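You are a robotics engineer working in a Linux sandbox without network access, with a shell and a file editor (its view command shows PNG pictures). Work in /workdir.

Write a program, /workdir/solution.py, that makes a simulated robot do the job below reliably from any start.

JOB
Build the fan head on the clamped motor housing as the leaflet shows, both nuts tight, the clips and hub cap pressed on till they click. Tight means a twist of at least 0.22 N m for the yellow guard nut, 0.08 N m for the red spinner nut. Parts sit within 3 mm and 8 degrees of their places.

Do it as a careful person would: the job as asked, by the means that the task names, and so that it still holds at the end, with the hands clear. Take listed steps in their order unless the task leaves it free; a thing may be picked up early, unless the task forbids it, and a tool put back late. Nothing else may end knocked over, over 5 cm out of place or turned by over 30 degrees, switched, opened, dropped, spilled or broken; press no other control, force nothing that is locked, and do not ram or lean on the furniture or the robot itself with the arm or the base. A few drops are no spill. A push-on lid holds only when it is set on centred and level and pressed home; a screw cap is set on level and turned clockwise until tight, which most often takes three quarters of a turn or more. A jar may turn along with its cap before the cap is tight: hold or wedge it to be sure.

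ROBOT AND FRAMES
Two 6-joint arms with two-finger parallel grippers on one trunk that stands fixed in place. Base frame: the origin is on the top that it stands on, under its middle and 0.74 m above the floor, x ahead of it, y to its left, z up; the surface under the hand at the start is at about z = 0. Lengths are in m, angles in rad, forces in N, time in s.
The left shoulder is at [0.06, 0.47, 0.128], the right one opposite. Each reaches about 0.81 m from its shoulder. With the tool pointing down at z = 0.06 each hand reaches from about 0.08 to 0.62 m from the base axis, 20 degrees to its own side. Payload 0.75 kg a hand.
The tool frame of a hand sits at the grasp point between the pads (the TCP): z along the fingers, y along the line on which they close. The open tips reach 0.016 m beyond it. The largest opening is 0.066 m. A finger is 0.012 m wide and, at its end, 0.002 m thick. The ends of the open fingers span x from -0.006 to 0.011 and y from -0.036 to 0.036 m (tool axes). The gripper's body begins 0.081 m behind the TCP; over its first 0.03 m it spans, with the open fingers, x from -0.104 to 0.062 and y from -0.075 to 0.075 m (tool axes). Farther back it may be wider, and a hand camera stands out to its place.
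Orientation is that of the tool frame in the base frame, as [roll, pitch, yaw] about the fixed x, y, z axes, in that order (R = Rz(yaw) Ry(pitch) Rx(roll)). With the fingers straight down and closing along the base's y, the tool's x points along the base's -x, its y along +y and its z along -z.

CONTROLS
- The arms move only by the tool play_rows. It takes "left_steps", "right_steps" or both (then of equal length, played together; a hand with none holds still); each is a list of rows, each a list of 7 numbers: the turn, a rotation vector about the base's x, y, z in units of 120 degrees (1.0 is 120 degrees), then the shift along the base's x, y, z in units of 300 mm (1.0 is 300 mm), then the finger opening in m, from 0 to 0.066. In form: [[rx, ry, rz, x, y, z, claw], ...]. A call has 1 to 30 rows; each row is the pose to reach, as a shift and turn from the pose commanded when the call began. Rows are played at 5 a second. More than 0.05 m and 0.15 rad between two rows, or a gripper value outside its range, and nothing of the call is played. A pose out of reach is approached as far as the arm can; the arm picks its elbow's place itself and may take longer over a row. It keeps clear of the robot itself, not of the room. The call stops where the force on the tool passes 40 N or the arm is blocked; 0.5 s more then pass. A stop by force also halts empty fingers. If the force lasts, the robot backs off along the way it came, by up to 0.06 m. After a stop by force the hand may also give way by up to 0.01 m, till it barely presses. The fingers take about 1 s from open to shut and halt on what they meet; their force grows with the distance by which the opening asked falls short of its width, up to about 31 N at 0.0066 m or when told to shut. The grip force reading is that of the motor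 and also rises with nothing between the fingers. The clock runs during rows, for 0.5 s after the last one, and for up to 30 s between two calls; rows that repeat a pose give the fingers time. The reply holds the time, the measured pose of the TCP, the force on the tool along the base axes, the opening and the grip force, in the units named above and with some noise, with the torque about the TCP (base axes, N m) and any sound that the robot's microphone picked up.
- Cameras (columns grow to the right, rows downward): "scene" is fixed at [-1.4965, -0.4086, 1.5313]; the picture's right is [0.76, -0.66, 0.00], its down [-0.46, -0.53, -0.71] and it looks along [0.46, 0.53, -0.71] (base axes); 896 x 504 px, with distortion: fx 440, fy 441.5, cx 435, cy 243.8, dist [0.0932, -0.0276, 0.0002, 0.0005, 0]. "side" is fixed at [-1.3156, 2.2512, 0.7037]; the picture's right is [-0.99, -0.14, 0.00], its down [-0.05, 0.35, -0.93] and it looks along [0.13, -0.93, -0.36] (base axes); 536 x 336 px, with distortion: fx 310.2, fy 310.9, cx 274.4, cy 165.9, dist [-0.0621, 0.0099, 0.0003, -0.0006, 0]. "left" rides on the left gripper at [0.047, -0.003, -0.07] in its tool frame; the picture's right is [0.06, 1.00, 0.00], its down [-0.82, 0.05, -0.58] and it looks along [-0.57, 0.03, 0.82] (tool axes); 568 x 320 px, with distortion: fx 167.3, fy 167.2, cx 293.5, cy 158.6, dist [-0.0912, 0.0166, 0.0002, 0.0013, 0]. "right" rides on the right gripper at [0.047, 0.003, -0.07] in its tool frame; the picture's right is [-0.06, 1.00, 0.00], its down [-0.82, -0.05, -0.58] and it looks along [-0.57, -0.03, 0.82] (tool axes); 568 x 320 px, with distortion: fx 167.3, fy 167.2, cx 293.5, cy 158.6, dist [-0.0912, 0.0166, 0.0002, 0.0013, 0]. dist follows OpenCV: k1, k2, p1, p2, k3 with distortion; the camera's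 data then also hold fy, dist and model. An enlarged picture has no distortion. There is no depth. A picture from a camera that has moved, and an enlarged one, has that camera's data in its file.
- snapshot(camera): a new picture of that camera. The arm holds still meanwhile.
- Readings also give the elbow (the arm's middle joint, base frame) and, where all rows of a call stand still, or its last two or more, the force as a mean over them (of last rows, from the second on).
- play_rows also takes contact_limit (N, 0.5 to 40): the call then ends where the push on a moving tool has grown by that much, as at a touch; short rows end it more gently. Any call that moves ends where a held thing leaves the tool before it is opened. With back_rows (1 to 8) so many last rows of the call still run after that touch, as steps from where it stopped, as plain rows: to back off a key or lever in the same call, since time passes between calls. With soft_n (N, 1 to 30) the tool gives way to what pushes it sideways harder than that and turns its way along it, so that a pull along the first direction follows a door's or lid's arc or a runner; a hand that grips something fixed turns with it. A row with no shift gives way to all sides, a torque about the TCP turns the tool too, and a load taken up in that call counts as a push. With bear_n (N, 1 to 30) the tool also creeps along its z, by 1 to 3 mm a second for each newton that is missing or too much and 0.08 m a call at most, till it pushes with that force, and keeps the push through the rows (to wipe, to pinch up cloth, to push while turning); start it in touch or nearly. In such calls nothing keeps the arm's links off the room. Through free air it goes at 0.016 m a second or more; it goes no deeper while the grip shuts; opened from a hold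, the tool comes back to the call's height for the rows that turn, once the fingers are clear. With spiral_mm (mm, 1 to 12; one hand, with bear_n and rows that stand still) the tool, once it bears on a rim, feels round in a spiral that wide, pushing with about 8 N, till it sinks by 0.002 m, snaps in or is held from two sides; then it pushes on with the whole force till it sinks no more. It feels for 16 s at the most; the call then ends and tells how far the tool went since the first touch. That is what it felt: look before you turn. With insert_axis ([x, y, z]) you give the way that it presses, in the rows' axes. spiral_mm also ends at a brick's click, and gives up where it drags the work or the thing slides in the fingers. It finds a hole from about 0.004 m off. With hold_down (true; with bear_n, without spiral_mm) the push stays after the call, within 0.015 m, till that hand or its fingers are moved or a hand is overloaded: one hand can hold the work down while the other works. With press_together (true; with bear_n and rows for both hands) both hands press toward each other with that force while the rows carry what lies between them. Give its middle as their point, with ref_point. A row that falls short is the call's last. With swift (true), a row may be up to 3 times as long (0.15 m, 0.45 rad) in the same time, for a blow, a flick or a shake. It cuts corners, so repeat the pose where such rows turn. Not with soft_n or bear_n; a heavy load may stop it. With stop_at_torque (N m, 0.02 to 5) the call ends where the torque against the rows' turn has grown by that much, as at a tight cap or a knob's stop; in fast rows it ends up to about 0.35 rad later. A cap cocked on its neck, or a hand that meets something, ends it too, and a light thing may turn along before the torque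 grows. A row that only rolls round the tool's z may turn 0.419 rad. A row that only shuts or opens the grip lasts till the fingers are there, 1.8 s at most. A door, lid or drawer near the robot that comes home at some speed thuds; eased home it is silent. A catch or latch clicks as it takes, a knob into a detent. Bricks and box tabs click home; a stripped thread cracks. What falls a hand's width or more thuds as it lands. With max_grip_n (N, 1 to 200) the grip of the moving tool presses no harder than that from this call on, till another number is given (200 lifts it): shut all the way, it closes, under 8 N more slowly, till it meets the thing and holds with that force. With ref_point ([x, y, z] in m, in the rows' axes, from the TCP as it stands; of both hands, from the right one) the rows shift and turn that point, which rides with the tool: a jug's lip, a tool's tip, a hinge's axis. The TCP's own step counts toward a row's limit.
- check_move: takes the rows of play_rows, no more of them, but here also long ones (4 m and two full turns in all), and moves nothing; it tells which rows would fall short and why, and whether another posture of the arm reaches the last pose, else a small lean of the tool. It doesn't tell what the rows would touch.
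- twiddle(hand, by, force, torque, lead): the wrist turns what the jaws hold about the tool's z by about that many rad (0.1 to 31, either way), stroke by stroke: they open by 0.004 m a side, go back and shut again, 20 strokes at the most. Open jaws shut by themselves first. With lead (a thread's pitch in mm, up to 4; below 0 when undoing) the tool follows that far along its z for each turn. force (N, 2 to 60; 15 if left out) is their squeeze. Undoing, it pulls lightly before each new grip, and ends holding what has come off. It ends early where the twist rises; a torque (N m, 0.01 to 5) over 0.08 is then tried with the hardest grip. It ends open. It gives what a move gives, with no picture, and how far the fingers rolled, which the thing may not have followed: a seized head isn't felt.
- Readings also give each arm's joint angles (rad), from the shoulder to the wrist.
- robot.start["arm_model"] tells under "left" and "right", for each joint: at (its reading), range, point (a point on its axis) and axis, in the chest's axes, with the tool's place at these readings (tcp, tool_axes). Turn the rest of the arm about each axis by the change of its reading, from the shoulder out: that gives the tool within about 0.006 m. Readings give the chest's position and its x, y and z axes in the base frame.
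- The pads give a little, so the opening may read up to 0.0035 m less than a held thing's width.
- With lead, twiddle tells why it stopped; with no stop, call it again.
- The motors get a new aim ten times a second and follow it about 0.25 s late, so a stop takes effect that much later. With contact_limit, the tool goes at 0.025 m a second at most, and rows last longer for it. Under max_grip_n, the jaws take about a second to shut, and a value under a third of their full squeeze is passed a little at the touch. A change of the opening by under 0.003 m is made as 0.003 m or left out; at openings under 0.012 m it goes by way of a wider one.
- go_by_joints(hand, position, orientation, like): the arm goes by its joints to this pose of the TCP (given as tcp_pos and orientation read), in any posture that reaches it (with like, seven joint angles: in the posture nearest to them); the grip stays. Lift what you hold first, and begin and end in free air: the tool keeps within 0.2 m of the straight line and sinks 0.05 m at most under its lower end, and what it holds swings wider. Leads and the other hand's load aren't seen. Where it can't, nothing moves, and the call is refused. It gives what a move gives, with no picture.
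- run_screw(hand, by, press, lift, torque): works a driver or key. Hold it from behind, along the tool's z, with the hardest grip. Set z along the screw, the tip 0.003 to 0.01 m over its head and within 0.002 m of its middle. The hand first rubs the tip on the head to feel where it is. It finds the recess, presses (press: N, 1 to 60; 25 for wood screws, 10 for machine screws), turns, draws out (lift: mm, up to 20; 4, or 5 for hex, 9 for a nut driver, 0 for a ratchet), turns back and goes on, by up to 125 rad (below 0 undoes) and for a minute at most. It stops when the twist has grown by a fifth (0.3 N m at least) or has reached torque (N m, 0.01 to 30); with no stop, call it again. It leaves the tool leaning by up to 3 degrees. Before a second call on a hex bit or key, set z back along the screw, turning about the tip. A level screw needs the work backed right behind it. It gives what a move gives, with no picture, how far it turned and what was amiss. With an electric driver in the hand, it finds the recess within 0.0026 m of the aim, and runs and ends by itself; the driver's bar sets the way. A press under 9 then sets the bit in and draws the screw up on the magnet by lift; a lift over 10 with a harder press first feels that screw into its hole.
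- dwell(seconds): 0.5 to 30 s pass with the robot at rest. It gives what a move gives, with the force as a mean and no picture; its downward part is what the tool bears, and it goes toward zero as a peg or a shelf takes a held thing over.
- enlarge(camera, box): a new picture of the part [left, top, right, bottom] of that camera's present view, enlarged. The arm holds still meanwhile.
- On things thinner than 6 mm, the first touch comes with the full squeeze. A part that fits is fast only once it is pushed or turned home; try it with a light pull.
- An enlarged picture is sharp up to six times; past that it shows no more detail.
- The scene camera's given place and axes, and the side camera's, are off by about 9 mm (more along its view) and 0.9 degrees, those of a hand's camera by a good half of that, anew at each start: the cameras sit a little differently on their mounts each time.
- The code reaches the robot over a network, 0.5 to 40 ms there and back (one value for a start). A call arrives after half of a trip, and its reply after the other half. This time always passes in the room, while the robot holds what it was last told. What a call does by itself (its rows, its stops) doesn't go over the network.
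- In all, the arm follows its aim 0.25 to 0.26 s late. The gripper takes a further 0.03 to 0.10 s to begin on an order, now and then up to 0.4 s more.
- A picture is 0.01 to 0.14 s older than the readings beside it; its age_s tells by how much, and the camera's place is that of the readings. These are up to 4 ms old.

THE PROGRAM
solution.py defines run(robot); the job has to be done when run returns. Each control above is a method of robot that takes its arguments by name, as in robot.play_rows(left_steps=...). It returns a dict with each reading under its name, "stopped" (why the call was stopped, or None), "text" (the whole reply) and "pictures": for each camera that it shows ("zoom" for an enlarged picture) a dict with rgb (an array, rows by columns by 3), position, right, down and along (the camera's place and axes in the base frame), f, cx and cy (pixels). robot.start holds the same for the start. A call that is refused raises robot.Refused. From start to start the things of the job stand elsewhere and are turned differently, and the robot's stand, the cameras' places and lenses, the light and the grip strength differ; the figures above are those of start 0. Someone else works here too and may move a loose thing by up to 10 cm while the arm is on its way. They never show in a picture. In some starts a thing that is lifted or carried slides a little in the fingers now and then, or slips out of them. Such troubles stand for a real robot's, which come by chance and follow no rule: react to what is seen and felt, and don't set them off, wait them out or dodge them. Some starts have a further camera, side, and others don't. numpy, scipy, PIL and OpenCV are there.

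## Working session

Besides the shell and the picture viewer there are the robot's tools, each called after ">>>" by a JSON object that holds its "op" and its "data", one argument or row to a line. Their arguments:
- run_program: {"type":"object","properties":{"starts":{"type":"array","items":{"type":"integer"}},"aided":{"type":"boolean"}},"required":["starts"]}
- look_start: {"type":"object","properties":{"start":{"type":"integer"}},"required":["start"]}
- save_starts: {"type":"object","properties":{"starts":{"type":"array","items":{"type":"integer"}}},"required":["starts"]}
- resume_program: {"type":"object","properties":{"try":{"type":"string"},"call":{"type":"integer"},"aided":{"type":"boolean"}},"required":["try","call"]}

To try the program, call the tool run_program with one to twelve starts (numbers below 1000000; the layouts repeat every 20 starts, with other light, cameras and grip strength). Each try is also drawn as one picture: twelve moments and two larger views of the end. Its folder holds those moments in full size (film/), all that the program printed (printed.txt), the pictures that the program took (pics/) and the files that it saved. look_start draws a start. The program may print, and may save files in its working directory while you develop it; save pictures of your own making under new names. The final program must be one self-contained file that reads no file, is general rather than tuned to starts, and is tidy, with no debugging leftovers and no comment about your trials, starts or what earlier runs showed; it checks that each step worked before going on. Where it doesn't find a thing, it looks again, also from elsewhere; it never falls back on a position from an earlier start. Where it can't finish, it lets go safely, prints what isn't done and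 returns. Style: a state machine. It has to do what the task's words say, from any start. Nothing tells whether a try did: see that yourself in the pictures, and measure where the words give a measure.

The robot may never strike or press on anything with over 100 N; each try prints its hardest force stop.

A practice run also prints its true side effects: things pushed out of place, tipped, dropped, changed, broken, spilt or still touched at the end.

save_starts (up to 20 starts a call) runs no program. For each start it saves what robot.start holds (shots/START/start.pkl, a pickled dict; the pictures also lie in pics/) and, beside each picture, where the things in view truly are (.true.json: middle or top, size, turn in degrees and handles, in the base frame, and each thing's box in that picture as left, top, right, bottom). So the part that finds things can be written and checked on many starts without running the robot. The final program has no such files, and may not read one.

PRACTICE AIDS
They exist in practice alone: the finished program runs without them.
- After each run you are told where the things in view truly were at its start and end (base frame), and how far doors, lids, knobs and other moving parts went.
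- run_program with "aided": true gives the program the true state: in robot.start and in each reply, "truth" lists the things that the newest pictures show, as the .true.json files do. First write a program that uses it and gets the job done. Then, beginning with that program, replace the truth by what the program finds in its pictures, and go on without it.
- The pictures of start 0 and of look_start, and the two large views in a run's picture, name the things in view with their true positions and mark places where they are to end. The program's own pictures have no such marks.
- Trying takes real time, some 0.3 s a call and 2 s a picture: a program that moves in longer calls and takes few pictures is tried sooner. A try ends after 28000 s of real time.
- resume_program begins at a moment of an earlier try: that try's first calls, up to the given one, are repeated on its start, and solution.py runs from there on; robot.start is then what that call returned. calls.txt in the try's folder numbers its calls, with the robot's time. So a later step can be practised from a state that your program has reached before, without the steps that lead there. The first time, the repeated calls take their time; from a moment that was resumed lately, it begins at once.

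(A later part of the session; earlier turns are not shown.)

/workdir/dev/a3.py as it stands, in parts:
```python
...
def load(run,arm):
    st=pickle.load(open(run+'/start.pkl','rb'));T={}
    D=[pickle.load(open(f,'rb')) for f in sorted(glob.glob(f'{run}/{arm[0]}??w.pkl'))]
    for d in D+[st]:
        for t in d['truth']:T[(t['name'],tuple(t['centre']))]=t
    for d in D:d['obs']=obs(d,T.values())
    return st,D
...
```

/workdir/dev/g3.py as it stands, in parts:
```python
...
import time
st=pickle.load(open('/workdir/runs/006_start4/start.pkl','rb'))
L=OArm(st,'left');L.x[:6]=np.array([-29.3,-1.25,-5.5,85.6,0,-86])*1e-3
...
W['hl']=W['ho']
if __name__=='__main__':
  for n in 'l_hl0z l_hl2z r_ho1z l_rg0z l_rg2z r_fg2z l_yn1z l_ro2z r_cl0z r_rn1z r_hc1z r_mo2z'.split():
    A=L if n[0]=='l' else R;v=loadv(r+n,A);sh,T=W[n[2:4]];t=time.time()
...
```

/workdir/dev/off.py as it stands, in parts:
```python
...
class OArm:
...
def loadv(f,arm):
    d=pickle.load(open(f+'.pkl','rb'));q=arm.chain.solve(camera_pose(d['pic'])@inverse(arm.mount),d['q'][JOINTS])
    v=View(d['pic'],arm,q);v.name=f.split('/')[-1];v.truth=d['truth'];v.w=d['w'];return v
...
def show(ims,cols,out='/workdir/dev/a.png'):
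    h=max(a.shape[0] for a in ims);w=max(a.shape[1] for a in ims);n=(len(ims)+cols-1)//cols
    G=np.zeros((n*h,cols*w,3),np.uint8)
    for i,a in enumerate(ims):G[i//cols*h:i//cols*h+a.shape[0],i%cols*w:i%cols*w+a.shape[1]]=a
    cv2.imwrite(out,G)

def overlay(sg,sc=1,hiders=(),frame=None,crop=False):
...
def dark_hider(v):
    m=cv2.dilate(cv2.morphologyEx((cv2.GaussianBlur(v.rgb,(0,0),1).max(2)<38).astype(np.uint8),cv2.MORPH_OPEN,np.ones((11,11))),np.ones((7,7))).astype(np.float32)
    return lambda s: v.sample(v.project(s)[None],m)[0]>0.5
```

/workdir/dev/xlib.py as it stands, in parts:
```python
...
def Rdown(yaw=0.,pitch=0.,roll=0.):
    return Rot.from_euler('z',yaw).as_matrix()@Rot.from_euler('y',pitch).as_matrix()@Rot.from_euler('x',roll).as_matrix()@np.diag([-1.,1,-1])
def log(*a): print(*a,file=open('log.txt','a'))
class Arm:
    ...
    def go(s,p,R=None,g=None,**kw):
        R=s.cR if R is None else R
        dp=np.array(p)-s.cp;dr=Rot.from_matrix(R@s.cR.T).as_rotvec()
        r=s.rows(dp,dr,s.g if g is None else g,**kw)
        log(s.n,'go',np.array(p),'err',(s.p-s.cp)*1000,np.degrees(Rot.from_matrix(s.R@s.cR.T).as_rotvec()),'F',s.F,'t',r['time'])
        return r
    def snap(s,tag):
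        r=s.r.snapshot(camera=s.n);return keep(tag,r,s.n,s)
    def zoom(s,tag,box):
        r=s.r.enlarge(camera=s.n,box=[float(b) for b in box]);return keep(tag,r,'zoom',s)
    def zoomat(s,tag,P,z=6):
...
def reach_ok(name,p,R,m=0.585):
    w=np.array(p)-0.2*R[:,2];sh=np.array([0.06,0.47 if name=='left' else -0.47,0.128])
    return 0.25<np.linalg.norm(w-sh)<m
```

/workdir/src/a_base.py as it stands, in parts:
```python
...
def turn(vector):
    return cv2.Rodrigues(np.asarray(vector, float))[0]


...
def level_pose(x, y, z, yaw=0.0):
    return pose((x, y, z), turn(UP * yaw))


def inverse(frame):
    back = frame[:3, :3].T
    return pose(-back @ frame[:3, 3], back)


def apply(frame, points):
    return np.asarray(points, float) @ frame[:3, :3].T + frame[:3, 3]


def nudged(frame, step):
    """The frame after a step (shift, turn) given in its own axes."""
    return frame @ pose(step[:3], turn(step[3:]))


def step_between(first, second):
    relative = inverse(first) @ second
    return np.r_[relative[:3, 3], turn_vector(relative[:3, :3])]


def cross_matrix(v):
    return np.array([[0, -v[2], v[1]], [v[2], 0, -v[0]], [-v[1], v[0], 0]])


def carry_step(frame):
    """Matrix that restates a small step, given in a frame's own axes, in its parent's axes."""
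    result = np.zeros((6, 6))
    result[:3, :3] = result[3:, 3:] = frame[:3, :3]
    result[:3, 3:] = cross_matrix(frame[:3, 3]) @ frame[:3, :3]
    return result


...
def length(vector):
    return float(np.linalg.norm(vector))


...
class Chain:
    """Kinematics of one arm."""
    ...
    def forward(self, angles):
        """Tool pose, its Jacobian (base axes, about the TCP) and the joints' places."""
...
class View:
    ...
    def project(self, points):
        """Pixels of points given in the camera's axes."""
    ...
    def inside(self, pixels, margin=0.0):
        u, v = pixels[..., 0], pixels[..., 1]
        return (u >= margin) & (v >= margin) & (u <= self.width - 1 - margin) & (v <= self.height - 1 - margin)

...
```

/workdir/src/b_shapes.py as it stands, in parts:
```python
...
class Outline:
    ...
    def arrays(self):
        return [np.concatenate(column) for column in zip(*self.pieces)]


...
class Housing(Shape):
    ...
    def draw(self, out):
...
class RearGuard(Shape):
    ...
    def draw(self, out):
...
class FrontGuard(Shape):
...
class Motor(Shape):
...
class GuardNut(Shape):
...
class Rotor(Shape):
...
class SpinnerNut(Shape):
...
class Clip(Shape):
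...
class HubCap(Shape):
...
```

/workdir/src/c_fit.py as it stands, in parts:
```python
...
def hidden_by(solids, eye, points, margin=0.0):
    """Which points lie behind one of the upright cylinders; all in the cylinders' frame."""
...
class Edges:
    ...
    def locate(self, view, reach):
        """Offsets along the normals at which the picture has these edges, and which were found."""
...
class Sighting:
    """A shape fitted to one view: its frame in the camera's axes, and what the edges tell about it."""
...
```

View /workdir/dev/a.png

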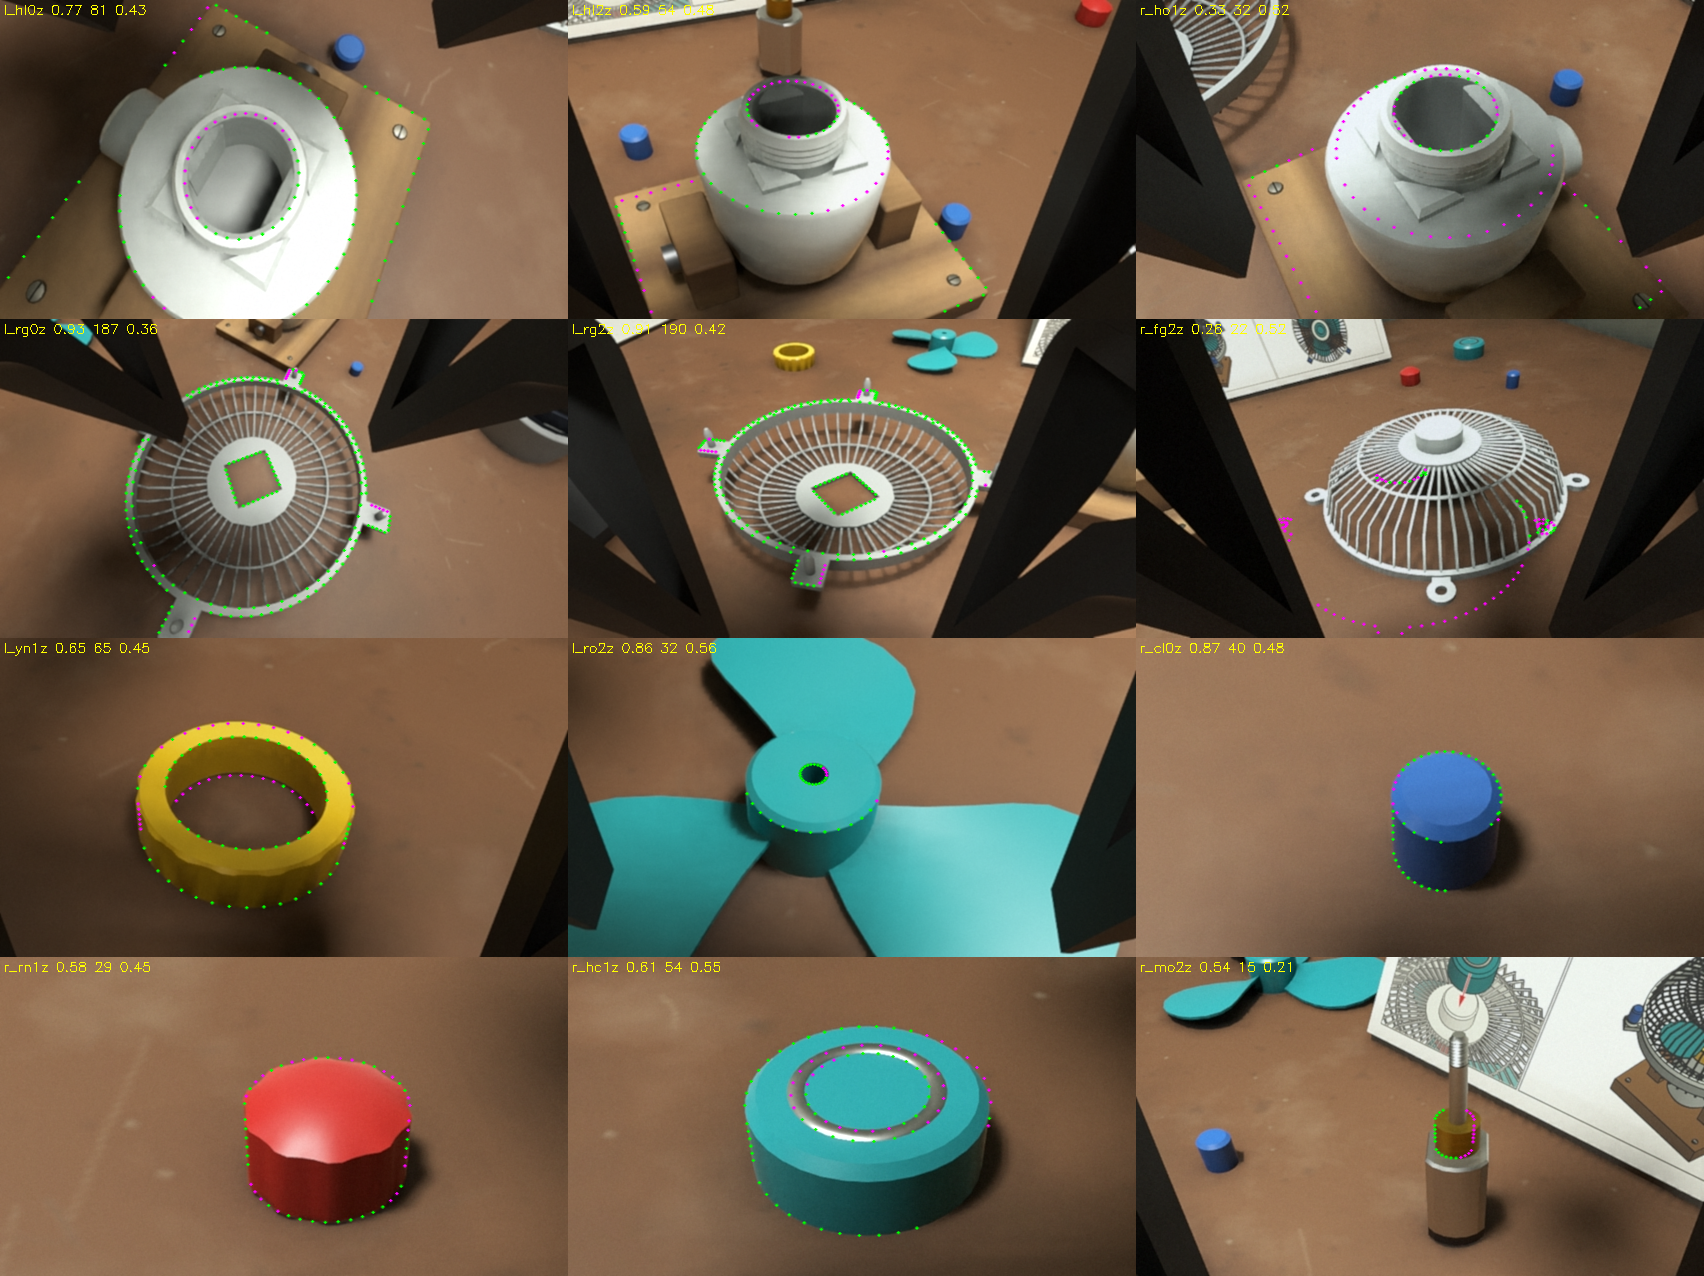

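```bash
cd /workdir; cat > dev/ba.py <<'E'
from off import *
import os,time
SH={'ho':Housing(),'rg':RearGuard(),'yn':GuardNut(),'ro':Rotor(),'fg':FrontGuard(),'cl':Clip(),'rn':SpinnerNut(),'hc':HubCap(),'mo':Motor()}
BYNAME={s.name:s for s in SH.values()}
class Var:
    def __init__(s,x,sig,name=''): s.x=np.array(x,float);s.x0=s.x.copy();s.sig=np.broadcast_to(np.array(sig,float),s.x.shape).copy();s.name=name
class Obj:
    def __init__(s,shape,xyyaw,sig,z=0): s.shape=shape;s.v=Var(xyyaw,sig,shape.name);s.z=z
    def T(s): return level_pose(s.v.x[0],s.v.x[1],s.z,s.v.x[2])
ARMSIG=[.03,.02,.02,.08,.03,.08]+[.005]*3+[.01]*3
def extra(arm,q,v=None):
    return np.zeros((6,0))
class BA:
    def __init__(s,free,extra=extra,esig=[],noise=(.0004,.002)):
        s.views=[];s.arms={};s.objs={};s.extra=extra;s.esig=list(esig);s.noise=noise
        s.geo={(k,a):Var([getattr(SH[k],a)],.002,k+'.'+a) for k,l in free.items() for a in l.split()}
    def add_run(s,run,start,pat='*',init={},housing=None,skip=()):
        st=pickle.load(open(run+'/start.pkl','rb'))
        for side in('left','right'):
            if (start,side) not in s.arms:
                A=OArm(st,side);A.v=Var(np.zeros(12+len(s.esig)),ARMSIG+s.esig,f'{start}{side}');s.arms[start,side]=A
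                if side in init:A.v.x[:len(init[side])]=init[side]
        O=s.objs.setdefault(start,{});stops={}
        if 'ho' not in O:O['ho']=Obj(SH['ho'],housing,[.01,.01,.03])
        for f in sorted(glob.glob(f'{run}/[lr]{pat}.pkl')):
            n=os.path.basename(f)[:-4]
            if n=='log' or n[0] in skip:continue
            A=s.arms[start,'left' if n[0]=='l' else 'right'];v=loadv(f[:-4],A);v.start=start;v.hid=[dark_hider(v)]
            v.v=stops.setdefault(n[:-1],Var(np.zeros(6),[s.noise[0]]*3+[s.noise[1]]*3,n));s.views.append(v);v.sg=[]
            for t in (v.truth or []):
                k=(t['name'],tuple(t['centre']))
                if t['name'] in BYNAME and k not in O:
                    sh=BYNAME[t['name']];a=np.radians(t['yaw']);c=np.array(t['centre']);sg=[.0003,.0003,.005]
                    if sh is SH['ro']:c=c+turn(UP*a)@[-.0085,.006,0];sg=[.003,.003,.005]
                    O[k]=Obj(sh,[c[0],c[1],a],sg);O[k].c=t['centre']
    def q(s,v):
        if not hasattr(v,'E'):v.E=s.extra(v.arm,v.angles,v)
        return v.angles+v.arm.v.x[:6]+v.E@v.arm.v.x[12:]
    def cam(s,v):
        x=v.arm.v.x;return nudged(nudged(v.arm.chain.forward(s.q(v))[0]@v.arm.mount,x[6:12]),v.v.x)
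    def match(s,S,kinds=None,minshare=.45,sel=lambda v:True):
        n=0
        for v in s.views:
            v.sg=[];C=s.cam(v)
            if not sel(v):continue
            O=s.objs[v.start]
            for o in O.values():
                if kinds and o.shape not in [SH[k] for k in kinds]:continue
                F=inverse(C)@o.T();p=apply(F,[0,0,.02])
                if p[2]<.03 or np.hypot(*p[:2])>2*p[2] or length(p)>.35 or o.shape.size*v.focal[0]/length(p)<12 or not v.inside(v.project(p),0):continue
                if o.shape.size>.05 and o.shape.size*v.focal[0]/length(p)<50:continue
                hid=v.hid+[(lambda sp,G=inverse(u.T())@C,u=u:hidden_by(u.shape.solids,G[:3,3],apply(G,sp))) for u in O.values() if u is not o and u.shape.solids]
                sg=Sighting(v,o.shape,F,np.diag(S)**2,hid);sg.obj=o
                if sg.share>minshare and sg.count>15:
                    e=sg.edges;off,found=e.locate(v,4);sg.use=found&(np.abs(off)<4);sg.u=e.pixels+off[:,None]*e.normals;v.sg.append(sg);n+=1
        return n
    def pts(s,sg,F):
        o=Outline(sg.eye);sg.shape.draw(o);return o.arrays()[0][sg.edges.index]
    def solve(s,its=3,c=1.0):
        V=[a.v for a in s.arms.values()]+[o.v for O in s.objs.values() for o in O.values()]+list(s.geo.values())+list({id(v.v):v.v for v in s.views if v.sg}.values())
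        n=0
        for x in V:x.i=np.arange(n,n+len(x.x));n+=len(x.x)
        for it in range(its):
            H=np.zeros((n,n));g=np.zeros(n);allr=[]
            for x in V:H[x.i,x.i]+=1/x.sig**2;g[x.i]+=(x.x0-x.x)/x.sig**2
            for v in s.views:
                if not v.sg:continue
                C=s.cam(v);T,Jc,_=v.arm.chain.forward(s.q(v));Rt=np.kron(np.eye(2),T[:3,:3].T)
                Jq=carry_step(inverse(C)@T)@Rt@Jc;JA=np.c_[Jq,np.eye(6),Jq@v.E,np.eye(6)]
                for sg in v.sg:
                    F=inverse(C)@sg.obj.T();sg.eye=inverse(F)[:3,3];X=s.pts(sg,F);N=sg.edges.normals
                    f=lambda F,X:np.sum(v.project(apply(F,X))*N,1);f0=f(F,X);r=np.sum(sg.u*N,1)-f0
                    Jo=np.stack([(f(nudged(F,e*1e-4),X)-f0)/1e-4 for e in np.eye(6)],1)
                    Ro=sg.obj.T()[:3,:3];B=np.zeros((6,3));B[:3,:2]=Ro.T[:,:2];B[5,2]=sg.shape.period is not None
                    Js=[-Jo@carry_step(inverse(F))@JA,Jo@B];I=[v.arm.v.i,v.v.i,sg.obj.v.i]
                    for (k,a),x in s.geo.items():
                        if SH[k] is sg.shape:
                            setattr(SH[k],a,x.x[0]+1e-5);Js.append(((f(F,s.pts(sg,F))-f0)/1e-5)[:,None]);setattr(SH[k],a,x.x[0]);I.append(x.i)
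                    Jm=np.hstack(Js);I=np.concatenate(I);w=sg.use/(1+(r/c)**2)**2/.8**2*min(1,60/len(r))
                    H[np.ix_(I,I)]+=(Jm.T*w)@Jm;g[I]+=(Jm.T*w)@r;allr.append(r[sg.use]);sg.r=r
            d=np.linalg.solve(H,g)
            for x in V:x.x+=d[x.i]
            for (k,a),x in s.geo.items():setattr(SH[k],a,x.x[0])
        s.sd=np.sqrt(np.diag(np.linalg.inv(H)));r=np.abs(np.concatenate(allr))
        P=np.array([v.v.x for v in s.views if v.sg])
        print('res med %.2f p90 %.2f'%(np.median(r),np.percentile(r,90)),'view noise',P.std(0)*1e3)
    def report(s):
        for k,a in s.arms.items():print(k,a.v.x*1e3)
        print(' '.join('%s=%.2f(%.2f)'%(x.name,x.x[0]*1e3,s.sd[x.i[0]]*1e3) for x in s.geo.values()))
FREE={'ho':'board_x board_y board_z radius shoulder bore top','rg':'plate_z hole rim_in rim_out rim_z tab_end tab_half tab_z','fg':'rim_out rim_z rim_low eye_ring eye_out eye_in eye_z boss top','mo':'collar collar_top body_top','yn':'radius bore top bevel','ro':'hub bore top bevel','rn':'radius bevel','cl':'radius bevel','hc':'radius bevel badge_in badge_out badge_z'}
def setup(**kw):
    B=BA(FREE,**kw)
    def ini(j,r,p,st,side):
        m=OArm(pickle.load(open(st,'rb')),side).mount[:3,:3].T;return np.r_[np.array(j)*1e-3,m@np.array(p)*1e-3,m@np.radians(r)]
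    s4='/workdir/runs/006_start4/start.pkl'
    B.add_run('/workdir/runs/006_start4',4,init={'left':ini([-29.3,-1.25,-5.5,85.6,0,-86],[-.42,-.6,.81],[1.33,-1.47,.06],s4,'left')},housing=[.312,.029,0])
    B.add_run('/workdir/runs/005_start4',4,skip='r')
    B.add_run('/workdir/runs/005_start1',1,init={'left':ini([23.29,11.55,-11.94,-73.3,8.6,-21.65],[-.37,.57,.11],[1.31,-1.11,-6.62],s4,'left'),'right':ini([-21.5,-9.72,3.7,83.04,-20.1,-29.65],[-.52,-.31,-.42],[-7.29,-2.23,7.05],s4,'right')},housing=[.32,-.022,0])
    return B
if __name__=='__main__':
    B=setup()
    print(B.match([.006,.006,.004,.03,.03,.03],['cl','rn','hc','yn','ho','rg'],.5));B.solve(5,4);B.report()
    for S in (.003,.002,.001,.0007):
        print(B.match([S]*3+[S*5]*3));B.solve(3,2);B.solve(2,1)
    B.report()
    for st,O in B.objs.items():
        for o in O.values():print(st,o.shape.name,o.v.x*1e3,(o.v.x-o.v.x0)*1e3)
    pickle.dump(({k:a.v.x for k,a in B.arms.items()},{k:x.x[0] for k,x in B.geo.items()},{st:{k:o.v.x for k,o in O.items()} for st,O in B.objs.items()}),open('ba1.pkl','wb'))
    ims=[overlay(sg) for v in B.views if v.name in 'l_hl0z l_hl2z r_ho1z l_rg0z l_rg2z r_fg2z l_yn1z l_ro2z r_cl0z r_rn1z r_hc1z r_mo2z'.split() for sg in sorted(v.sg,key=lambda s:-s.count)[:1]]
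    show(ims,3)
E
cd dev; time python3 ba.py
```

```text
463
res med 0.22 p90 0.86 view noise [0.54 0.42 0.38 1.57 1.41 1.33]
(4, 'left') [-29.39  -7.83   2.16  84.33  -5.4  -96.82  -2.62   1.19   1.13   1.26   4.07   5.21]
(4, 'right') [ 18.35 -20.76  36.17  -4.9  -80.7    1.67   1.93  -5.94  10.3   -9.95   0.56  -0.07]
(1, 'left') [ 22.69  11.47 -11.02 -73.16  10.41 -22.28  -1.6    1.9   -6.4    6.75   3.92   3.36]
(1, 'right') [-20.55 -16.53   8.91  81.38 -21.43 -37.62  -1.33   0.59  12.27  -3.71   6.78   4.29]
ho.board_x=59.56(0.03) ho.board_y=69.75(0.03) ho.board_z=13.29(0.07) ho.radius=35.60(0.02) ho.shoulder=69.10(0.07) ho.bore=14.86(0.02) ho.top=84.41(0.08) rg.plate_z=3.44(0.11) rg.hole=20.66(0.02) rg.rim_in=92.26(0.04) rg.rim_out=96.68(0.04) rg.rim_z=30.49(0.10) rg.tab_end=116.03(0.06) rg.tab_half=8.91(0.02) rg.tab_z=30.03(0.11) fg.rim_out=97.00(2.00) fg.rim_z=3.00(2.00) fg.rim_low=0.00(2.00) fg.eye_ring=108.00(2.00) fg.eye_out=9.00(2.00) fg.eye_in=4.00(2.00) fg.eye_z=3.00(2.00) fg.boss=17.00(2.00) fg.top=51.00(2.00) mo.collar=7.00(2.00) mo.collar_top=47.00(2.00) mo.body_top=36.00(2.00) yn.radius=26.40(0.05) yn.bore=19.63(0.04) yn.top=12.30(0.07) yn.bevel=0.69(0.09) ro.hub=15.50(2.00) ro.bore=3.00(2.00) ro.top=20.00(2.00) ro.bevel=1.00(2.00) rn.radius=11.96(0.02) rn.bevel=3.29(0.08) cl.radius=7.15(0.01) cl.bevel=1.57(0.04) hc.radius=21.18(0.05) hc.bevel=1.34(0.12) hc.badge_in=10.81(0.03) hc.badge_out=13.75(0.04) hc.badge_z=14.40(0.08)
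624
res med 0.20 p90 0.76 view noise [0.58 0.45 0.39 1.51 1.5  1.15]
res med 0.20 p90 0.76 view noise [0.55 0.39 0.35 1.41 1.43 1.08]
635
res med 0.22 p90 0.99 view noise [0.58 0.45 0.41 1.56 1.51 1.16]
res med 0.21 p90 0.98 view noise [0.55 0.39 0.36 1.45 1.44 1.06]
633
res med 0.20 p90 0.73 view noise [0.58 0.44 0.4  1.51 1.48 1.13]
res med 0.20 p90 0.74 view noise [0.55 0.39 0.36 1.38 1.41 1.05]
634
res med 0.21 p90 0.96 view noise [0.56 0.43 0.41 1.47 1.43 1.18]
res med 0.21 p90 0.96 view noise [0.54 0.38 0.36 1.34 1.42 1.09]
(4, 'left') [-28.98  -8.09   2.14  83.92  -4.4  -97.61  -2.38   0.71   1.26  -0.41   3.71   4.99]
(4, 'right') [ 18.07 -17.65  42.31  -3.37 -90.92   3.35   2.35  -4.17   7.92  -9.37  -1.22  -1.4 ]
(1, 'left') [ 23.2   11.17 -11.65 -73.14  10.92 -21.58  -1.61   1.65  -6.05   6.48   3.95   3.52]
(1, 'right') [-19.71 -19.13  11.77  80.25 -22.85 -36.6   -1.07   0.4   12.5   -4.06   5.9    3.65]
ho.board_x=59.58(0.03) ho.board_y=69.70(0.03) ho.board_z=13.41(0.06) ho.radius=35.68(0.02) ho.shoulder=68.77(0.07) ho.bore=15.06(0.03) ho.top=85.19(0.08) rg.plate_z=3.46(0.10) rg.hole=20.64(0.02) rg.rim_in=92.21(0.04) rg.rim_out=96.61(0.04) rg.rim_z=30.49(0.09) rg.tab_end=115.94(0.06) rg.tab_half=8.90(0.02) rg.tab_z=30.00(0.10) fg.rim_out=96.39(0.11) fg.rim_z=6.68(0.30) fg.rim_low=5.46(0.21) fg.eye_ring=106.84(0.09) fg.eye_out=9.10(0.05) fg.eye_in=3.25(0.05) fg.eye_z=3.98(0.14) fg.boss=16.79(0.13) fg.top=49.13(0.20) mo.collar=7.81(0.02) mo.collar_top=47.85(0.10) mo.body_top=38.16(0.09) yn.radius=26.44(0.06) yn.bore=19.64(0.04) yn.top=12.27(0.08) yn.bevel=0.62(0.10) ro.hub=15.89(0.14) ro.bore=3.16(0.04) ro.top=19.68(0.29) ro.bevel=1.78(0.19) rn.radius=12.06(0.03) rn.bevel=3.45(0.09) cl.radius=7.26(0.01) cl.bevel=1.68(0.04) hc.radius=21.27(0.05) hc.bevel=1.50(0.13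) hc.badge_in=10.82(0.03) hc.badge_out=13.89(0.03) hc.badge_z=14.41(0.09)
4 motor housing [310.92  28.82  -0.42] [-1.08 -0.18 -0.42]
4 fan motor [462.69 -25.89 733.04] [ 0.69 -0.89  0.01]
4 grey rear guard [ 215.07  226.13 -569.67] [ 1.07 -0.87  6.29]
4 teal rotor [ 546.7   225.17 2967.06] [-1.63  0.56 -0.  ]
4 white front guard [  219.18  -223.57 -2819.18] [ 1.18 -0.57  8.25]
4 yellow guard nut [  436.11   391.47 -1239.18] [ 0.11 -0.53  0.  ]
4 red spinner nut [ 448.15 -291.08  104.72] [0.15 0.92 0.  ]
4 teal hub cap [ 488.83 -396.88  506.15] [-0.17  2.12  0.  ]
4 blue guard clip [189.64  44.21  34.91] [ 0.64 -0.79  0.  ]
4 blue guard clip [298.62 -55.58 418.88] [ 0.62 -0.58  0.  ]
4 blue guard clip [ 416.67   78.98 -558.51] [ 0.67 -1.02  0.  ]
4 blue guard clip [  360.64  -384.17 -2617.99] [0.64 0.83 0.  ]
1 motor housing [310.25 -19.43   0.23] [-9.75  2.57  0.23]
1 fan motor [ 221.19  -31.57 2216.57] [ 0.19  0.43 -0.  ]
1 grey rear guard [  239.91   143.58 -1327.54] [-0.09  0.58 -1.09]
1 teal rotor [  578.85   234.35 -2199.11] [0. 0. 0.]
1 white front guard [  359.27  -244.06 -1594.3 ] [ 0.27  0.94 -6.05]
1 yellow guard nut [  180.67   320.31 -1029.74] [-0.33  0.31  0.  ]
1 red spinner nut [  400.95   -32.9  -2338.74] [-0.05  0.1   0.  ]
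1 teal hub cap [  205.    -397.   -2617.99] [0. 0. 0.]
1 blue guard clip [ 216.43 -159.67 2286.38] [0.43 0.33 0.  ]
1 blue guard clip [ 453.28 -112.62  331.61] [0.28 0.38 0.  ]
1 blue guard clip [ 495.   -226.   -802.85] [0. 0. 0.]
1 blue guard clip [  336.    -436.   -1291.54] [0. 0. 0.]
real	1m47.140s
user	1m46.185s
sys	0m1.916s
```

```bash
cd /workdir/dev; python3 - <<'E'
s=open('ba.py').read()
s=s.replace("        s.sd=np.sqrt(np.diag(np.linalg.inv(H)));","        s.V=V;s.H=H;s.g=g-H@d;s.sd=np.sqrt(np.diag(np.linalg.inv(H)));")
s+='''
def restore(B,f):
    a,g,o=pickle.load(open(f,'rb'))
    for k,x in a.items():B.arms[k].v.x[:12]=x[:12]
    for k,x in g.items():
        if k in B.geo:B.geo[k].x[0]=x;setattr(SH[k[0]],k[1],x)
    for st,O in o.items():
        for k,x in O.items():B.objs[st][k].v.x[:]=x
'''
open('ba.py','w').write(s)
E
cat > ba2.py <<'E'
from ba import *
import re
B=setup(noise=(.003,.01));restore(B,'ba1.pkl')
B.match([.001]*3+[.005]*3);B.solve(3,1.5);B.match([.0005]*3+[.003]*3,minshare=.55);B.solve(4,.8);B.report()
# export the linear problem: data-only information about view poses, objects and geometry
H=B.H.copy();g=B.g.copy();stops={}
for v in B.views:
    if v.sg:stops.setdefault(id(v.v),v)
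for v in stops.values():
    x=v.v;H[x.i,x.i]-=1/x.sig**2;g[x.i]-=(x.x0-x.x)/x.sig**2
rest=np.concatenate([o.v.i for O in B.objs.values() for o in O.values()]+[x.i for x in B.geo.values()])
vi=np.concatenate([v.v.i for v in stops.values()]);I=np.r_[vi,rest]
def forces(f):
    out={'l':[],'r':[]}
    for l in open(f):
        m=re.match(r'(\w)\w+ go \[(.*?)\] err \[(.*?)\] \[(.*?)\] F \[(.*?)\]',l)
        if m:out[m[1]].append([np.array(m[i].split(),float) for i in(2,3,4,5)])
    return out
LG=[forces(f) for f in('../runs/005_start1/printed.txt','../runs/005_start4/printed.txt','../runs/006_start4/log.txt')]
S=[]
for v in stops.values():
    T=v.arm.chain.forward(v.angles)[0];L=LG[0] if v.start==1 else LG[2] if '_' in v.name else LG[1]
    e=min(L[v.name[0]],key=lambda e:length(e[0]+e[1]*1e-3-T[:3,3]))
    S.append(dict(name=v.name,key=(v.start,v.arm.side),q=v.angles,cam=B.cam(v),F=e[3],err=np.r_[e[1]*1e-3,np.radians(e[2])]))
pickle.dump(dict(H=H[np.ix_(I,I)],g=g[I],S=S,arms={k:(a.chain.__dict__,a.mount,a.v.x) for k,a in B.arms.items()},geo=[(x.name,x.x[0]) for x in B.geo.values()]),open('lin.pkl','wb'))
pickle.dump(({k:a.v.x for k,a in B.arms.items()},{k:x.x[0] for k,x in B.geo.items()},{st:{k:o.v.x for k,o in O.items()} for st,O in B.objs.items()}),open('ba2.pkl','wb'))
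E
time python3 ba2.py
cat > lin.py <<'E'
from off import *
D=pickle.load(open('lin.pkl','rb'));S=D['S'];H=D['H'];g=D['g'];keys=list(D['arms']);nv=len(S)*6
for s in S:
    d,mount,x=D['arms'][s['key']];ch=Chain.__new__(Chain);ch.__dict__=d
    T,Jc,P=ch.forward(s['q']+x[:6]);C=nudged(T@mount,x[6:12]);s['y']=step_between(C,s['cam']);s['x']=x
    s['M']=carry_step(inverse(C)@T)@np.kron(np.eye(2),T[:3,:3].T);s['Jq']=s['M']@Jc;s['T']=T;s['P']=P;s['Jc']=Jc
    ax=Jc[3:].T;masses=[(0.8,(P[1]+P[2])/2,1),(0.9,(P[2]+P[4])/2,2),(0.8,apply(T,[0.005,0,-.11]),5)]
    s['tg']=np.array([sum(m*9.81*np.cross(c-P[j],-UP)@ax[j] for m,c,k in masses if k>=j) for j in range(6)])
    s['tf']=Jc[:3].T@s['F'];s['lag']=np.linalg.solve(Jc,s['err']);s['sh']=ch.shoulder
def base(s):
    r=s['T'][:3,3]-s['sh'];return s['M']@np.block([[np.eye(3),-cross_matrix(r)],[np.zeros((3,3)),np.eye(3)]])
def links(s):
    P=s['P'];return s['M'][:,:3]@np.array([(P[2]-P[1])/.3,(P[4]-P[2])/.3]).T
TERMS={'grav':(lambda s:s['Jq'][:,1:5]*s['tg'][1:5],[.005,.005,.03,.03]),
 'gsign':(lambda s:s['Jq'][:,3:5]*np.tanh(s['tg'][3:5]/.05),[.005]*2),
 'fric':(lambda s:s['Jq'][:,:3]*s['tf'][:3],[.002]*3),
 'lag':(lambda s:s['Jq']*s['lag'],[.3]*6),
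 'basep':(lambda s:base(s)[:,:3],[.003]*3),'baser':(lambda s:base(s)[:,3:5],[.005]*2),
 'links':(links,[.002]*2),'gain':(lambda s:s['Jq']*(s['q']-[.9,.5,1.1,0,1.6,.9]),[.01]*6),
 'sin2':(lambda s:np.c_[s['Jq']*np.sin(2*s['q']),s['Jq']*np.cos(2*s['q'])],[.003]*12)}
def fit(terms,noise,show=False):
    sig=np.r_[[.03,.02,.02,.08,.03,.08]+[.005]*3+[.01]*3,np.concatenate([TERMS[t][1] for t in terms]+[[]])];m=len(sig);n=len(g);na=m*len(keys)
    A=np.zeros((nv,na));y=np.concatenate([s['y'] for s in S]);W=np.zeros((nv,nv));ld=0
    for i,s in enumerate(S):
        k=keys.index(s['key']);A[6*i:6*i+6,k*m:k*m+m]=np.hstack([s['Jq'],np.eye(6)]+[TERMS[t][0](s) for t in terms])
        Cv=np.diag([noise[0]]*3+[noise[1]]*3)**2+s['Jq']@np.diag(noise[2])**2@s['Jq'].T;W[6*i:6*i+6,6*i:6*i+6]=np.linalg.inv(Cv);ld+=np.linalg.slogdet(Cv)[1]
    x0=np.concatenate([np.r_[D['arms'][k][2],np.zeros(m-12)] for k in keys]);sg=np.tile(sig,len(keys))
    K=np.zeros((n+na,n+na));b=np.zeros(n+na);K[:n,:n]=H;b[:n]=g
    K[:nv,:nv]+=W;K[:nv,n:]-=W@A;K[n:,:nv]-=A.T@W;K[n:,n:]+=A.T@W@A+np.diag(1/sg**2);b[:nv]-=W@y;b[n:]+=A.T@W@y-x0/sg**2
    d=np.linalg.solve(K,b);c=y@W@y+np.sum((x0/sg)**2)-b@d+ld+2*np.log(sg).sum()+np.linalg.slogdet(K)[1]
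    r=(y+d[:nv]-A@d[n:]).reshape(-1,6)
    print(terms,noise,'-2logL %.0f'%c,r.std(0)*1e3)
    if show:
        sd=np.sqrt(np.diag(np.linalg.inv(K)))[n:]
        for i,k in enumerate(keys):print(k,(x0+d[n:])[i*m:i*m+m]*1e3,'\n    sd',sd[i*m+12:i*m+m]*1e3)
        print(' '.join('%s=%.2f'%(a,(x+e)*1e3) for (a,x),e in zip(D['geo'],d[n-len(D['geo']):n])))
    return r
if __name__=='__main__':
    N=(.0003,.001,[0]*6)
    fit([],N)
    for t in TERMS:fit([t],N)
    fit(list(TERMS),N,True)
E
python3 lin.py
```

```text
res med 0.20 p90 0.74 view noise [1.16 0.84 0.74 3.11 2.79 1.78]
res med 0.20 p90 0.96 view noise [1.15 0.8  0.74 2.42 2.05 1.86]
(4, 'left') [-28.9  -11.46   2.77  84.23  -2.23 -97.39  -2.26  -0.11   2.12   0.62   4.06   5.25]
(4, 'right') [ 18.14 -12.52  33.2   -2.43 -83.51   4.66   2.56  -5.05   6.97  -9.64  -2.31  -2.13]
(1, 'left') [ 23.74  12.85 -14.94 -73.47  13.91 -22.24  -1.46   1.55  -5.92   5.2    3.05   2.91]
(1, 'right') [-20.57 -19.39  14.78  81.05 -26.1  -36.63  -1.04   0.53  11.5   -4.18   5.41   3.31]
ho.board_x=59.55(0.04) ho.board_y=69.71(0.04) ho.board_z=13.47(0.07) ho.radius=35.65(0.03) ho.shoulder=68.95(0.08) ho.bore=15.45(0.03) ho.top=86.14(0.10) rg.plate_z=3.59(0.12) rg.hole=20.65(0.02) rg.rim_in=92.26(0.06) rg.rim_out=96.66(0.06) rg.rim_z=30.62(0.11) rg.tab_end=115.99(0.08) rg.tab_half=8.91(0.02) rg.tab_z=30.10(0.12) fg.rim_out=96.59(0.12) fg.rim_z=6.42(0.36) fg.rim_low=5.52(0.23) fg.eye_ring=106.98(0.10) fg.eye_out=9.12(0.05) fg.eye_in=3.24(0.06) fg.eye_z=3.83(0.17) fg.boss=16.85(0.14) fg.top=49.02(0.24) mo.collar=7.81(0.02) mo.collar_top=47.97(0.11) mo.body_top=38.22(0.10) yn.radius=26.28(0.11) yn.bore=19.43(0.08) yn.top=12.01(0.10) yn.bevel=0.65(0.11) ro.hub=15.76(0.22) ro.bore=3.16(0.04) ro.top=19.24(0.71) ro.bevel=1.87(0.23) rn.radius=12.08(0.03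) rn.bevel=3.53(0.11) cl.radius=7.28(0.01) cl.bevel=1.77(0.05) hc.radius=21.42(0.07) hc.bevel=1.50(0.17) hc.badge_in=10.89(0.04) hc.badge_out=13.98(0.05) hc.badge_z=14.42(0.10)
[] (0.0003, 0.001, [0, 0, 0, 0, 0, 0]) -2logL 5987 [0.53 0.4  0.31 0.77 0.86 0.78]
['grav'] (0.0003, 0.001, [0, 0, 0, 0, 0, 0]) -2logL 5826 [0.51 0.35 0.29 0.64 0.84 0.76]
['gsign'] (0.0003, 0.001, [0, 0, 0, 0, 0, 0]) -2logL 5992 [0.53 0.4  0.31 0.74 0.86 0.79]
['fric'] (0.0003, 0.001, [0, 0, 0, 0, 0, 0]) -2logL 5949 [0.51 0.37 0.32 0.73 0.86 0.78]
['lag'] (0.0003, 0.001, [0, 0, 0, 0, 0, 0]) -2logL 5921 [0.5  0.4  0.3  0.74 0.84 0.73]
['basep'] (0.0003, 0.001, [0, 0, 0, 0, 0, 0]) -2logL 4667 [0.16 0.2  0.25 0.45 0.49 0.61]
['baser'] (0.0003, 0.001, [0, 0, 0, 0, 0, 0]) -2logL 5780 [0.48 0.35 0.31 0.73 0.68 0.74]
['links'] (0.0003, 0.001, [0, 0, 0, 0, 0, 0]) -2logL 5603 [0.47 0.33 0.3  0.62 0.78 0.69]
['gain'] (0.0003, 0.001, [0, 0, 0, 0, 0, 0]) -2logL 5407 [0.36 0.37 0.3  0.66 0.62 0.81]
['sin2'] (0.0003, 0.001, [0, 0, 0, 0, 0, 0]) -2logL 5409 [0.37 0.35 0.29 0.62 0.65 0.77]
['grav', 'gsign', 'fric', 'lag', 'basep', 'baser', 'links', 'gain', 'sin2'] (0.0003, 0.001, [0, 0, 0, 0, 0, 0]) -2logL 4782 [0.13 0.11 0.15 0.33 0.4  0.49]
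(4, 'left') [-28.3    2.29  -2.99  83.73  -8.03 -96.63  -2.98   2.18   0.91   3.11   5.36   6.36   0.17   0.59   4.42  -0.8    0.55   0.52  -0.25  -0.16   0.04  32.42  -2.35   8.77
  17.93   9.9   80.26  -1.84   2.95  -0.25  -8.5   -2.61  -0.26   0.19   5.92  -0.57   0.33   4.14   0.85  -0.42   1.06   0.32   0.41   0.74  -0.13   0.86   2.5    0.21
   0.64  -0.35  -0.08  -0.09] 
    sd [ 1.28  2.09 14.13 10.48  0.99  0.81  0.33  0.1   0.05 33.6   9.9  14.71 37.77 27.75 38.91  0.5   0.53  1.43  1.51  1.11  0.58  0.54  3.66  6.75  2.57  8.17  5.31  0.69
  0.79  2.43  1.18  2.82  2.54  0.52  1.94  1.56  0.73  2.98  1.94  0.53]
(4, 'right') [  -1.13   10.53    7.35    2.26  -73.63   -8.97    2.57   -1.56    7.95  -10.62   -4.48   -3.99   -1.8     2.05   -9.15  -10.08   -4.93   -4.56   -0.06   -0.81    0.78
   -3.13   64.25   73.52 -106.32   69.22  281.37  -10.3     2.79   -2.15   -0.7     2.61   -3.27    0.07    5.     -2.14  -10.53   -0.25  -12.81    3.28    1.38   -3.6
   -2.28   -0.05    1.76   -2.46   -1.23   -5.58   -0.59    0.      2.75    2.23] 
    sd [  1.65   3.17  29.23  28.91   3.5    2.88   0.93   0.41   0.43  95.04  27.31  44.54 122.21  87.36 109.28   1.02   0.82   2.66   1.63   1.65   1.34   1.01   4.46   7.91
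   5.    10.     6.79   2.39   1.22   2.86   2.06   3.     2.73   1.9    2.36   2.47   1.41   3.     2.8    1.05]
(1, 'left') [ 22.55   5.43  -3.71 -73.58  10.92 -23.22  -1.17   0.92  -5.92   5.13   3.36   3.07  -0.11  -0.4   -3.48   2.66   0.82  -0.03   0.14  -0.16  -0.02  25.1  -12.77   0.89
  14.36  13.5  -12.1    0.37  -1.82  -0.58   1.58   0.74   0.78   0.38  -2.32  -1.    -2.42   0.9   -0.18  -0.8    1.14  -0.31  -0.29   0.15  -0.14  -0.17  -0.18   0.17
  -0.07  -0.07  -0.64  -0.48] 
    sd [ 1.46  2.85 15.94 11.07  0.9   0.84  0.34  0.19  0.06 42.4  16.05 21.41 52.18 32.5  46.78  0.76  0.98  1.69  3.02  1.87  0.84  0.81  5.33  7.46  4.82  8.77  5.84  1.01
  2.46  2.74  2.25  2.88  2.61  0.66  2.53  2.16  1.49  2.96  2.31  0.86]
(1, 'right') [-23.92  -5.65  -6.67  74.62 -19.96 -38.98  -0.61   2.98  10.53  -3.21   3.6    1.94   0.46   0.3   13.59   4.27  -0.66  -0.38   0.08   0.02   0.02 -55.4  -11.21 -10.72
  -6.78 -16.34  36.72  -5.1   -1.85  -1.38   6.97   5.3   -0.57  -0.85   1.57  -0.77  -1.84   2.84   1.01  -0.42  -0.41   0.03  -0.59   0.44  -0.66   0.26  -0.31   0.88
  -1.61   0.31   2.03   0.01] 
    sd [ 1.39  2.6  14.95 10.9   0.77  0.96  0.29  0.14  0.06 48.23 10.26 25.12 47.55 35.75 47.19  0.8   1.09  1.44  2.81  1.63  0.9   0.86  5.33  7.49  4.81  8.28  5.71  0.88
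  2.43  2.72  2.09  2.83  2.56  0.59  2.56  2.53  1.69  2.93  2.33  0.58]
ho.board_x=59.53 ho.board_y=69.68 ho.board_z=13.45 ho.radius=35.63 ho.shoulder=68.89 ho.bore=15.46 ho.top=86.05 rg.plate_z=3.60 rg.hole=20.64 rg.rim_in=92.21 rg.rim_out=96.60 rg.rim_z=30.63 rg.tab_end=115.92 rg.tab_half=8.90 rg.tab_z=30.10 fg.rim_out=96.61 fg.rim_z=6.17 fg.rim_low=5.35 fg.eye_ring=107.00 fg.eye_out=9.12 fg.eye_in=3.25 fg.eye_z=3.63 fg.boss=16.81 fg.top=48.86 mo.collar=7.81 mo.collar_top=47.92 mo.body_top=38.17 yn.radius=26.36 yn.bore=19.49 yn.top=12.07 yn.bevel=0.68 ro.hub=15.82 ro.bore=3.15 ro.top=19.27 ro.bevel=1.81 rn.radius=12.08 rn.bevel=3.54 cl.radius=7.29 cl.bevel=1.74 hc.radius=21.39 hc.bevel=1.59 hc.badge_in=10.86 hc.badge_out=13.95 hc.badge_z=14.34
real	0m32.566s
user	0m32.254s
sys	0m0.667s
```

```bash
cd /workdir/dev; cat > lin2.py <<'E'
from lin import *
N=(.0002,.0006,[0]*6)
TERMS['basep']=(TERMS['basep'][0],[.006]*3)
fit(['basep'],N)
for t in TERMS:
    if t!='basep':fit(['basep',t],N)
fit(['basep','baser'],N,True)
for n in((.0001,.0003),(.00015,.0005),(.0001,.001),(.0003,.001)):fit(['basep','baser'],n+([0]*6,))
r=fit(['basep','baser'],N)
for s,x in zip(S,r):
    if np.abs(x[:3]).max()>.0003:print(s['name'],s['key'],x*1e3)
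E
python3 lin2.py
```

```text
['basep'] (0.0002, 0.0006, [0, 0, 0, 0, 0, 0]) -2logL 4614 [0.14 0.16 0.19 0.3  0.34 0.37]
['basep', 'grav'] (0.0002, 0.0006, [0, 0, 0, 0, 0, 0]) -2logL 4638 [0.14 0.15 0.19 0.28 0.33 0.36]
['basep', 'gsign'] (0.0002, 0.0006, [0, 0, 0, 0, 0, 0]) -2logL 4644 [0.14 0.16 0.19 0.29 0.33 0.37]
['basep', 'fric'] (0.0002, 0.0006, [0, 0, 0, 0, 0, 0]) -2logL 4645 [0.14 0.15 0.19 0.29 0.34 0.36]
['basep', 'lag'] (0.0002, 0.0006, [0, 0, 0, 0, 0, 0]) -2logL 4680 [0.14 0.15 0.18 0.28 0.32 0.35]
['basep', 'baser'] (0.0002, 0.0006, [0, 0, 0, 0, 0, 0]) -2logL 4356 [0.13 0.12 0.15 0.26 0.3  0.34]
['basep', 'links'] (0.0002, 0.0006, [0, 0, 0, 0, 0, 0]) -2logL 4613 [0.14 0.15 0.19 0.29 0.33 0.36]
['basep', 'gain'] (0.0002, 0.0006, [0, 0, 0, 0, 0, 0]) -2logL 4661 [0.14 0.15 0.19 0.29 0.31 0.37]
['basep', 'sin2'] (0.0002, 0.0006, [0, 0, 0, 0, 0, 0]) -2logL 4642 [0.13 0.15 0.18 0.28 0.3  0.35]
['basep', 'baser'] (0.0002, 0.0006, [0, 0, 0, 0, 0, 0]) -2logL 4356 [0.13 0.12 0.15 0.26 0.3  0.34]
(4, 'left') [-28.01   5.48  -5.72  82.81  -5.25 -96.57  -2.98   2.52   0.45   2.55   5.55   6.49  -2.17   3.45  -1.6   -8.71  -2.15] 
    sd [0.28 0.23 0.56 1.02 0.82]
(4, 'right') [ -1.76  -5.9   -6.1   -1.25 -61.84 -14.78   2.14   0.51   4.62  -5.71  -2.27  -2.42 -14.02   1.11 -11.76  -1.33   3.5 ] 
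    sd [0.43 0.32 3.04 1.15 1.09]
(1, 'left') [ 23.24   3.8   -6.03 -73.22  13.38 -23.06  -1.13   1.13  -6.43   4.5    2.97   2.79   1.04  -2.75  -0.97   1.48   0.75] 
    sd [0.47 0.33 0.7  2.41 1.42]
(1, 'right') [-24.25   0.28  -6.59  74.77 -21.87 -39.17  -0.44   3.17  10.6   -3.05   3.06   1.53  -6.12  -3.22  -1.72   7.97   4.97] 
    sd [0.46 0.35 0.58 2.31 1.28]
ho.board_x=59.55 ho.board_y=69.69 ho.board_z=13.47 ho.radius=35.64 ho.shoulder=68.92 ho.bore=15.48 ho.top=86.08 rg.plate_z=3.64 rg.hole=20.64 rg.rim_in=92.20 rg.rim_out=96.59 rg.rim_z=30.68 rg.tab_end=115.92 rg.tab_half=8.90 rg.tab_z=30.15 fg.rim_out=96.70 fg.rim_z=6.12 fg.rim_low=5.29 fg.eye_ring=107.10 fg.eye_out=9.12 fg.eye_in=3.25 fg.eye_z=3.57 fg.boss=16.84 fg.top=48.84 mo.collar=7.81 mo.collar_top=47.92 mo.body_top=38.16 yn.radius=26.33 yn.bore=19.49 yn.top=12.11 yn.bevel=0.68 ro.hub=15.80 ro.bore=3.15 ro.top=19.29 ro.bevel=1.84 rn.radius=12.07 rn.bevel=3.40 cl.radius=7.31 cl.bevel=1.72 hc.radius=21.40 hc.bevel=1.51 hc.badge_in=10.88 hc.badge_out=13.97 hc.badge_z=14.39
['basep', 'baser'] (0.0001, 0.0003, [0, 0, 0, 0, 0, 0]) -2logL 4434 [0.09 0.08 0.07 0.17 0.19 0.15]
['basep', 'baser'] (0.00015, 0.0005, [0, 0, 0, 0, 0, 0]) -2logL 4341 [0.1  0.1  0.11 0.25 0.29 0.28]
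['basep', 'baser'] (0.0001, 0.001, [0, 0, 0, 0, 0, 0]) -2logL 4405 [0.04 0.04 0.06 0.63 0.64 0.61]
['basep', 'baser'] (0.0003, 0.001, [0, 0, 0, 0, 0, 0]) -2logL 4500 [0.14 0.14 0.2  0.39 0.45 0.56]
['basep', 'baser'] (0.0002, 0.0006, [0, 0, 0, 0, 0, 0]) -2logL 4356 [0.13 0.12 0.15 0.26 0.3  0.34]
r_cl0w (4, 'right') [-0.01 -0.1   0.6   0.12 -0.05 -0.03]
r_cl1w (4, 'right') [-0.1   0.34  0.24 -0.29 -0.14  0.04]
r_hc1w (4, 'right') [-0.05  0.11 -0.61  0.2  -0.09  0.29]
r_mo3w (4, 'right') [ 0.06  0.05 -0.3   0.27 -0.3   0.02]
l06w (4, 'left') [-0.17  0.3   0.08 -0.61 -0.15 -0.37]
l14w (4, 'left') [-0.08  0.46 -0.2  -0.86 -0.04 -0.42]
l16w (4, 'left') [-0.08 -0.03 -0.32  0.69  0.01 -0.53]
l24w (4, 'left') [ 0.39  0.13  0.01 -0.42  0.34  0.2 ]
l39z (4, 'left') [ 0.51 -0.1  -0.02  0.25  1.11  0.52]
r02w (1, 'right') [ 0.1  -0.02 -0.34  0.25  0.12  0.27]
r08w (1, 'right') [ 0.05 -0.08  0.35 -0.11  0.28 -0.17]
r10w (1, 'right') [-0.14 -0.11  0.36 -0.1  -0.64  0.41]
r11w (1, 'right') [-0.12 -0.03  0.32 -0.24  0.   -0.18]
```

```bash
cd /workdir; cat > dev/e5.py <<'E'
def run(robot):
    L=Arm(robot,'left');R=Arm(robot,'right')
    pickle.dump(robot.start,open('start.pkl','wb'))
    T={t['name']:np.array(t['centre']) for t in robot.start['truth']}
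    L.go([0.35,0.40,0.22]);R.go([0.36,-0.33,0.2],Rdown(.4))
    for A,p in((R,[0.33,-0.33,0.05]),(L,[0.33,0.42,0.05])):
        A.go(p,Rdown(0))
        for g in(0.066,0.045,0.025,0.012,0.0):
            A.go(p,g=g,hold=3);A.snap(f'{A.n[0]}_f{int(g*1000):02d}w');A.zoom(f'{A.n[0]}_f{int(g*1000):02d}z',[200,100,390,207])
        A.go([p[0],p[1],.2],g=.066)
    plan=[(R,'white front guard','fg',[(0,-.04,.17,1.6),(-.5,-.03,.14,1.5),(-1.,.0,.12,1.5),(-1.,.10,.07,1.5),(-1.5,.05,.1,1.5),(-1.5,.13,.04,2),(-1.8,.02,.07,2)]),
      (R,'fan motor','mo',[(0.,0.02,.10,5),(0.3,.05,.09,4),(-.3,.04,.10,4),(-.7,.05,.09,4),(-1.1,.05,.09,4),(-1.1,.10,.04,4),(-.2,.07,.04,3)]),
      (L,'fan motor','ml',[(0.,0.05,.09,4),(0.5,.05,.09,4),(.9,.07,.05,3)])]
    for A,n,tag,V in plan:
        if A is L and R.cp[1]>-0.2: R.go([R.cp[0],R.cp[1],0.2]);R.go([0.36,-0.33,0.2],Rdown(.4))
        P=T[n];sh=np.array([.06,.47 if A is L else -.47]);az=np.arctan2(*(P[:2]-sh)[::-1])
        for i,(a,d,z,zm) in enumerate(V):
            y=az+a;p=np.array([P[0]-d*np.cos(y),P[1]-d*np.sin(y),z+0.016])
            if not reach_ok(A.n,p,Rdown(y),0.6) or A is R and np.hypot(*(p[:2]-sh))<0.25: print('skip',tag,i);continue
            h=max(z+.016,0.13)
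            if A.cp[2]<h:A.go([A.cp[0],A.cp[1],h])
            A.go([p[0],p[1],h],Rdown(y));A.go(p,hold=2)
            A.snap(f'{A.n[0]}_{tag}x{i}w');A.zoomat(f'{A.n[0]}_{tag}x{i}z',P,zm)
E
cat dev/xlib.py dev/e5.py > solution.py
```

```text
(no output)
```

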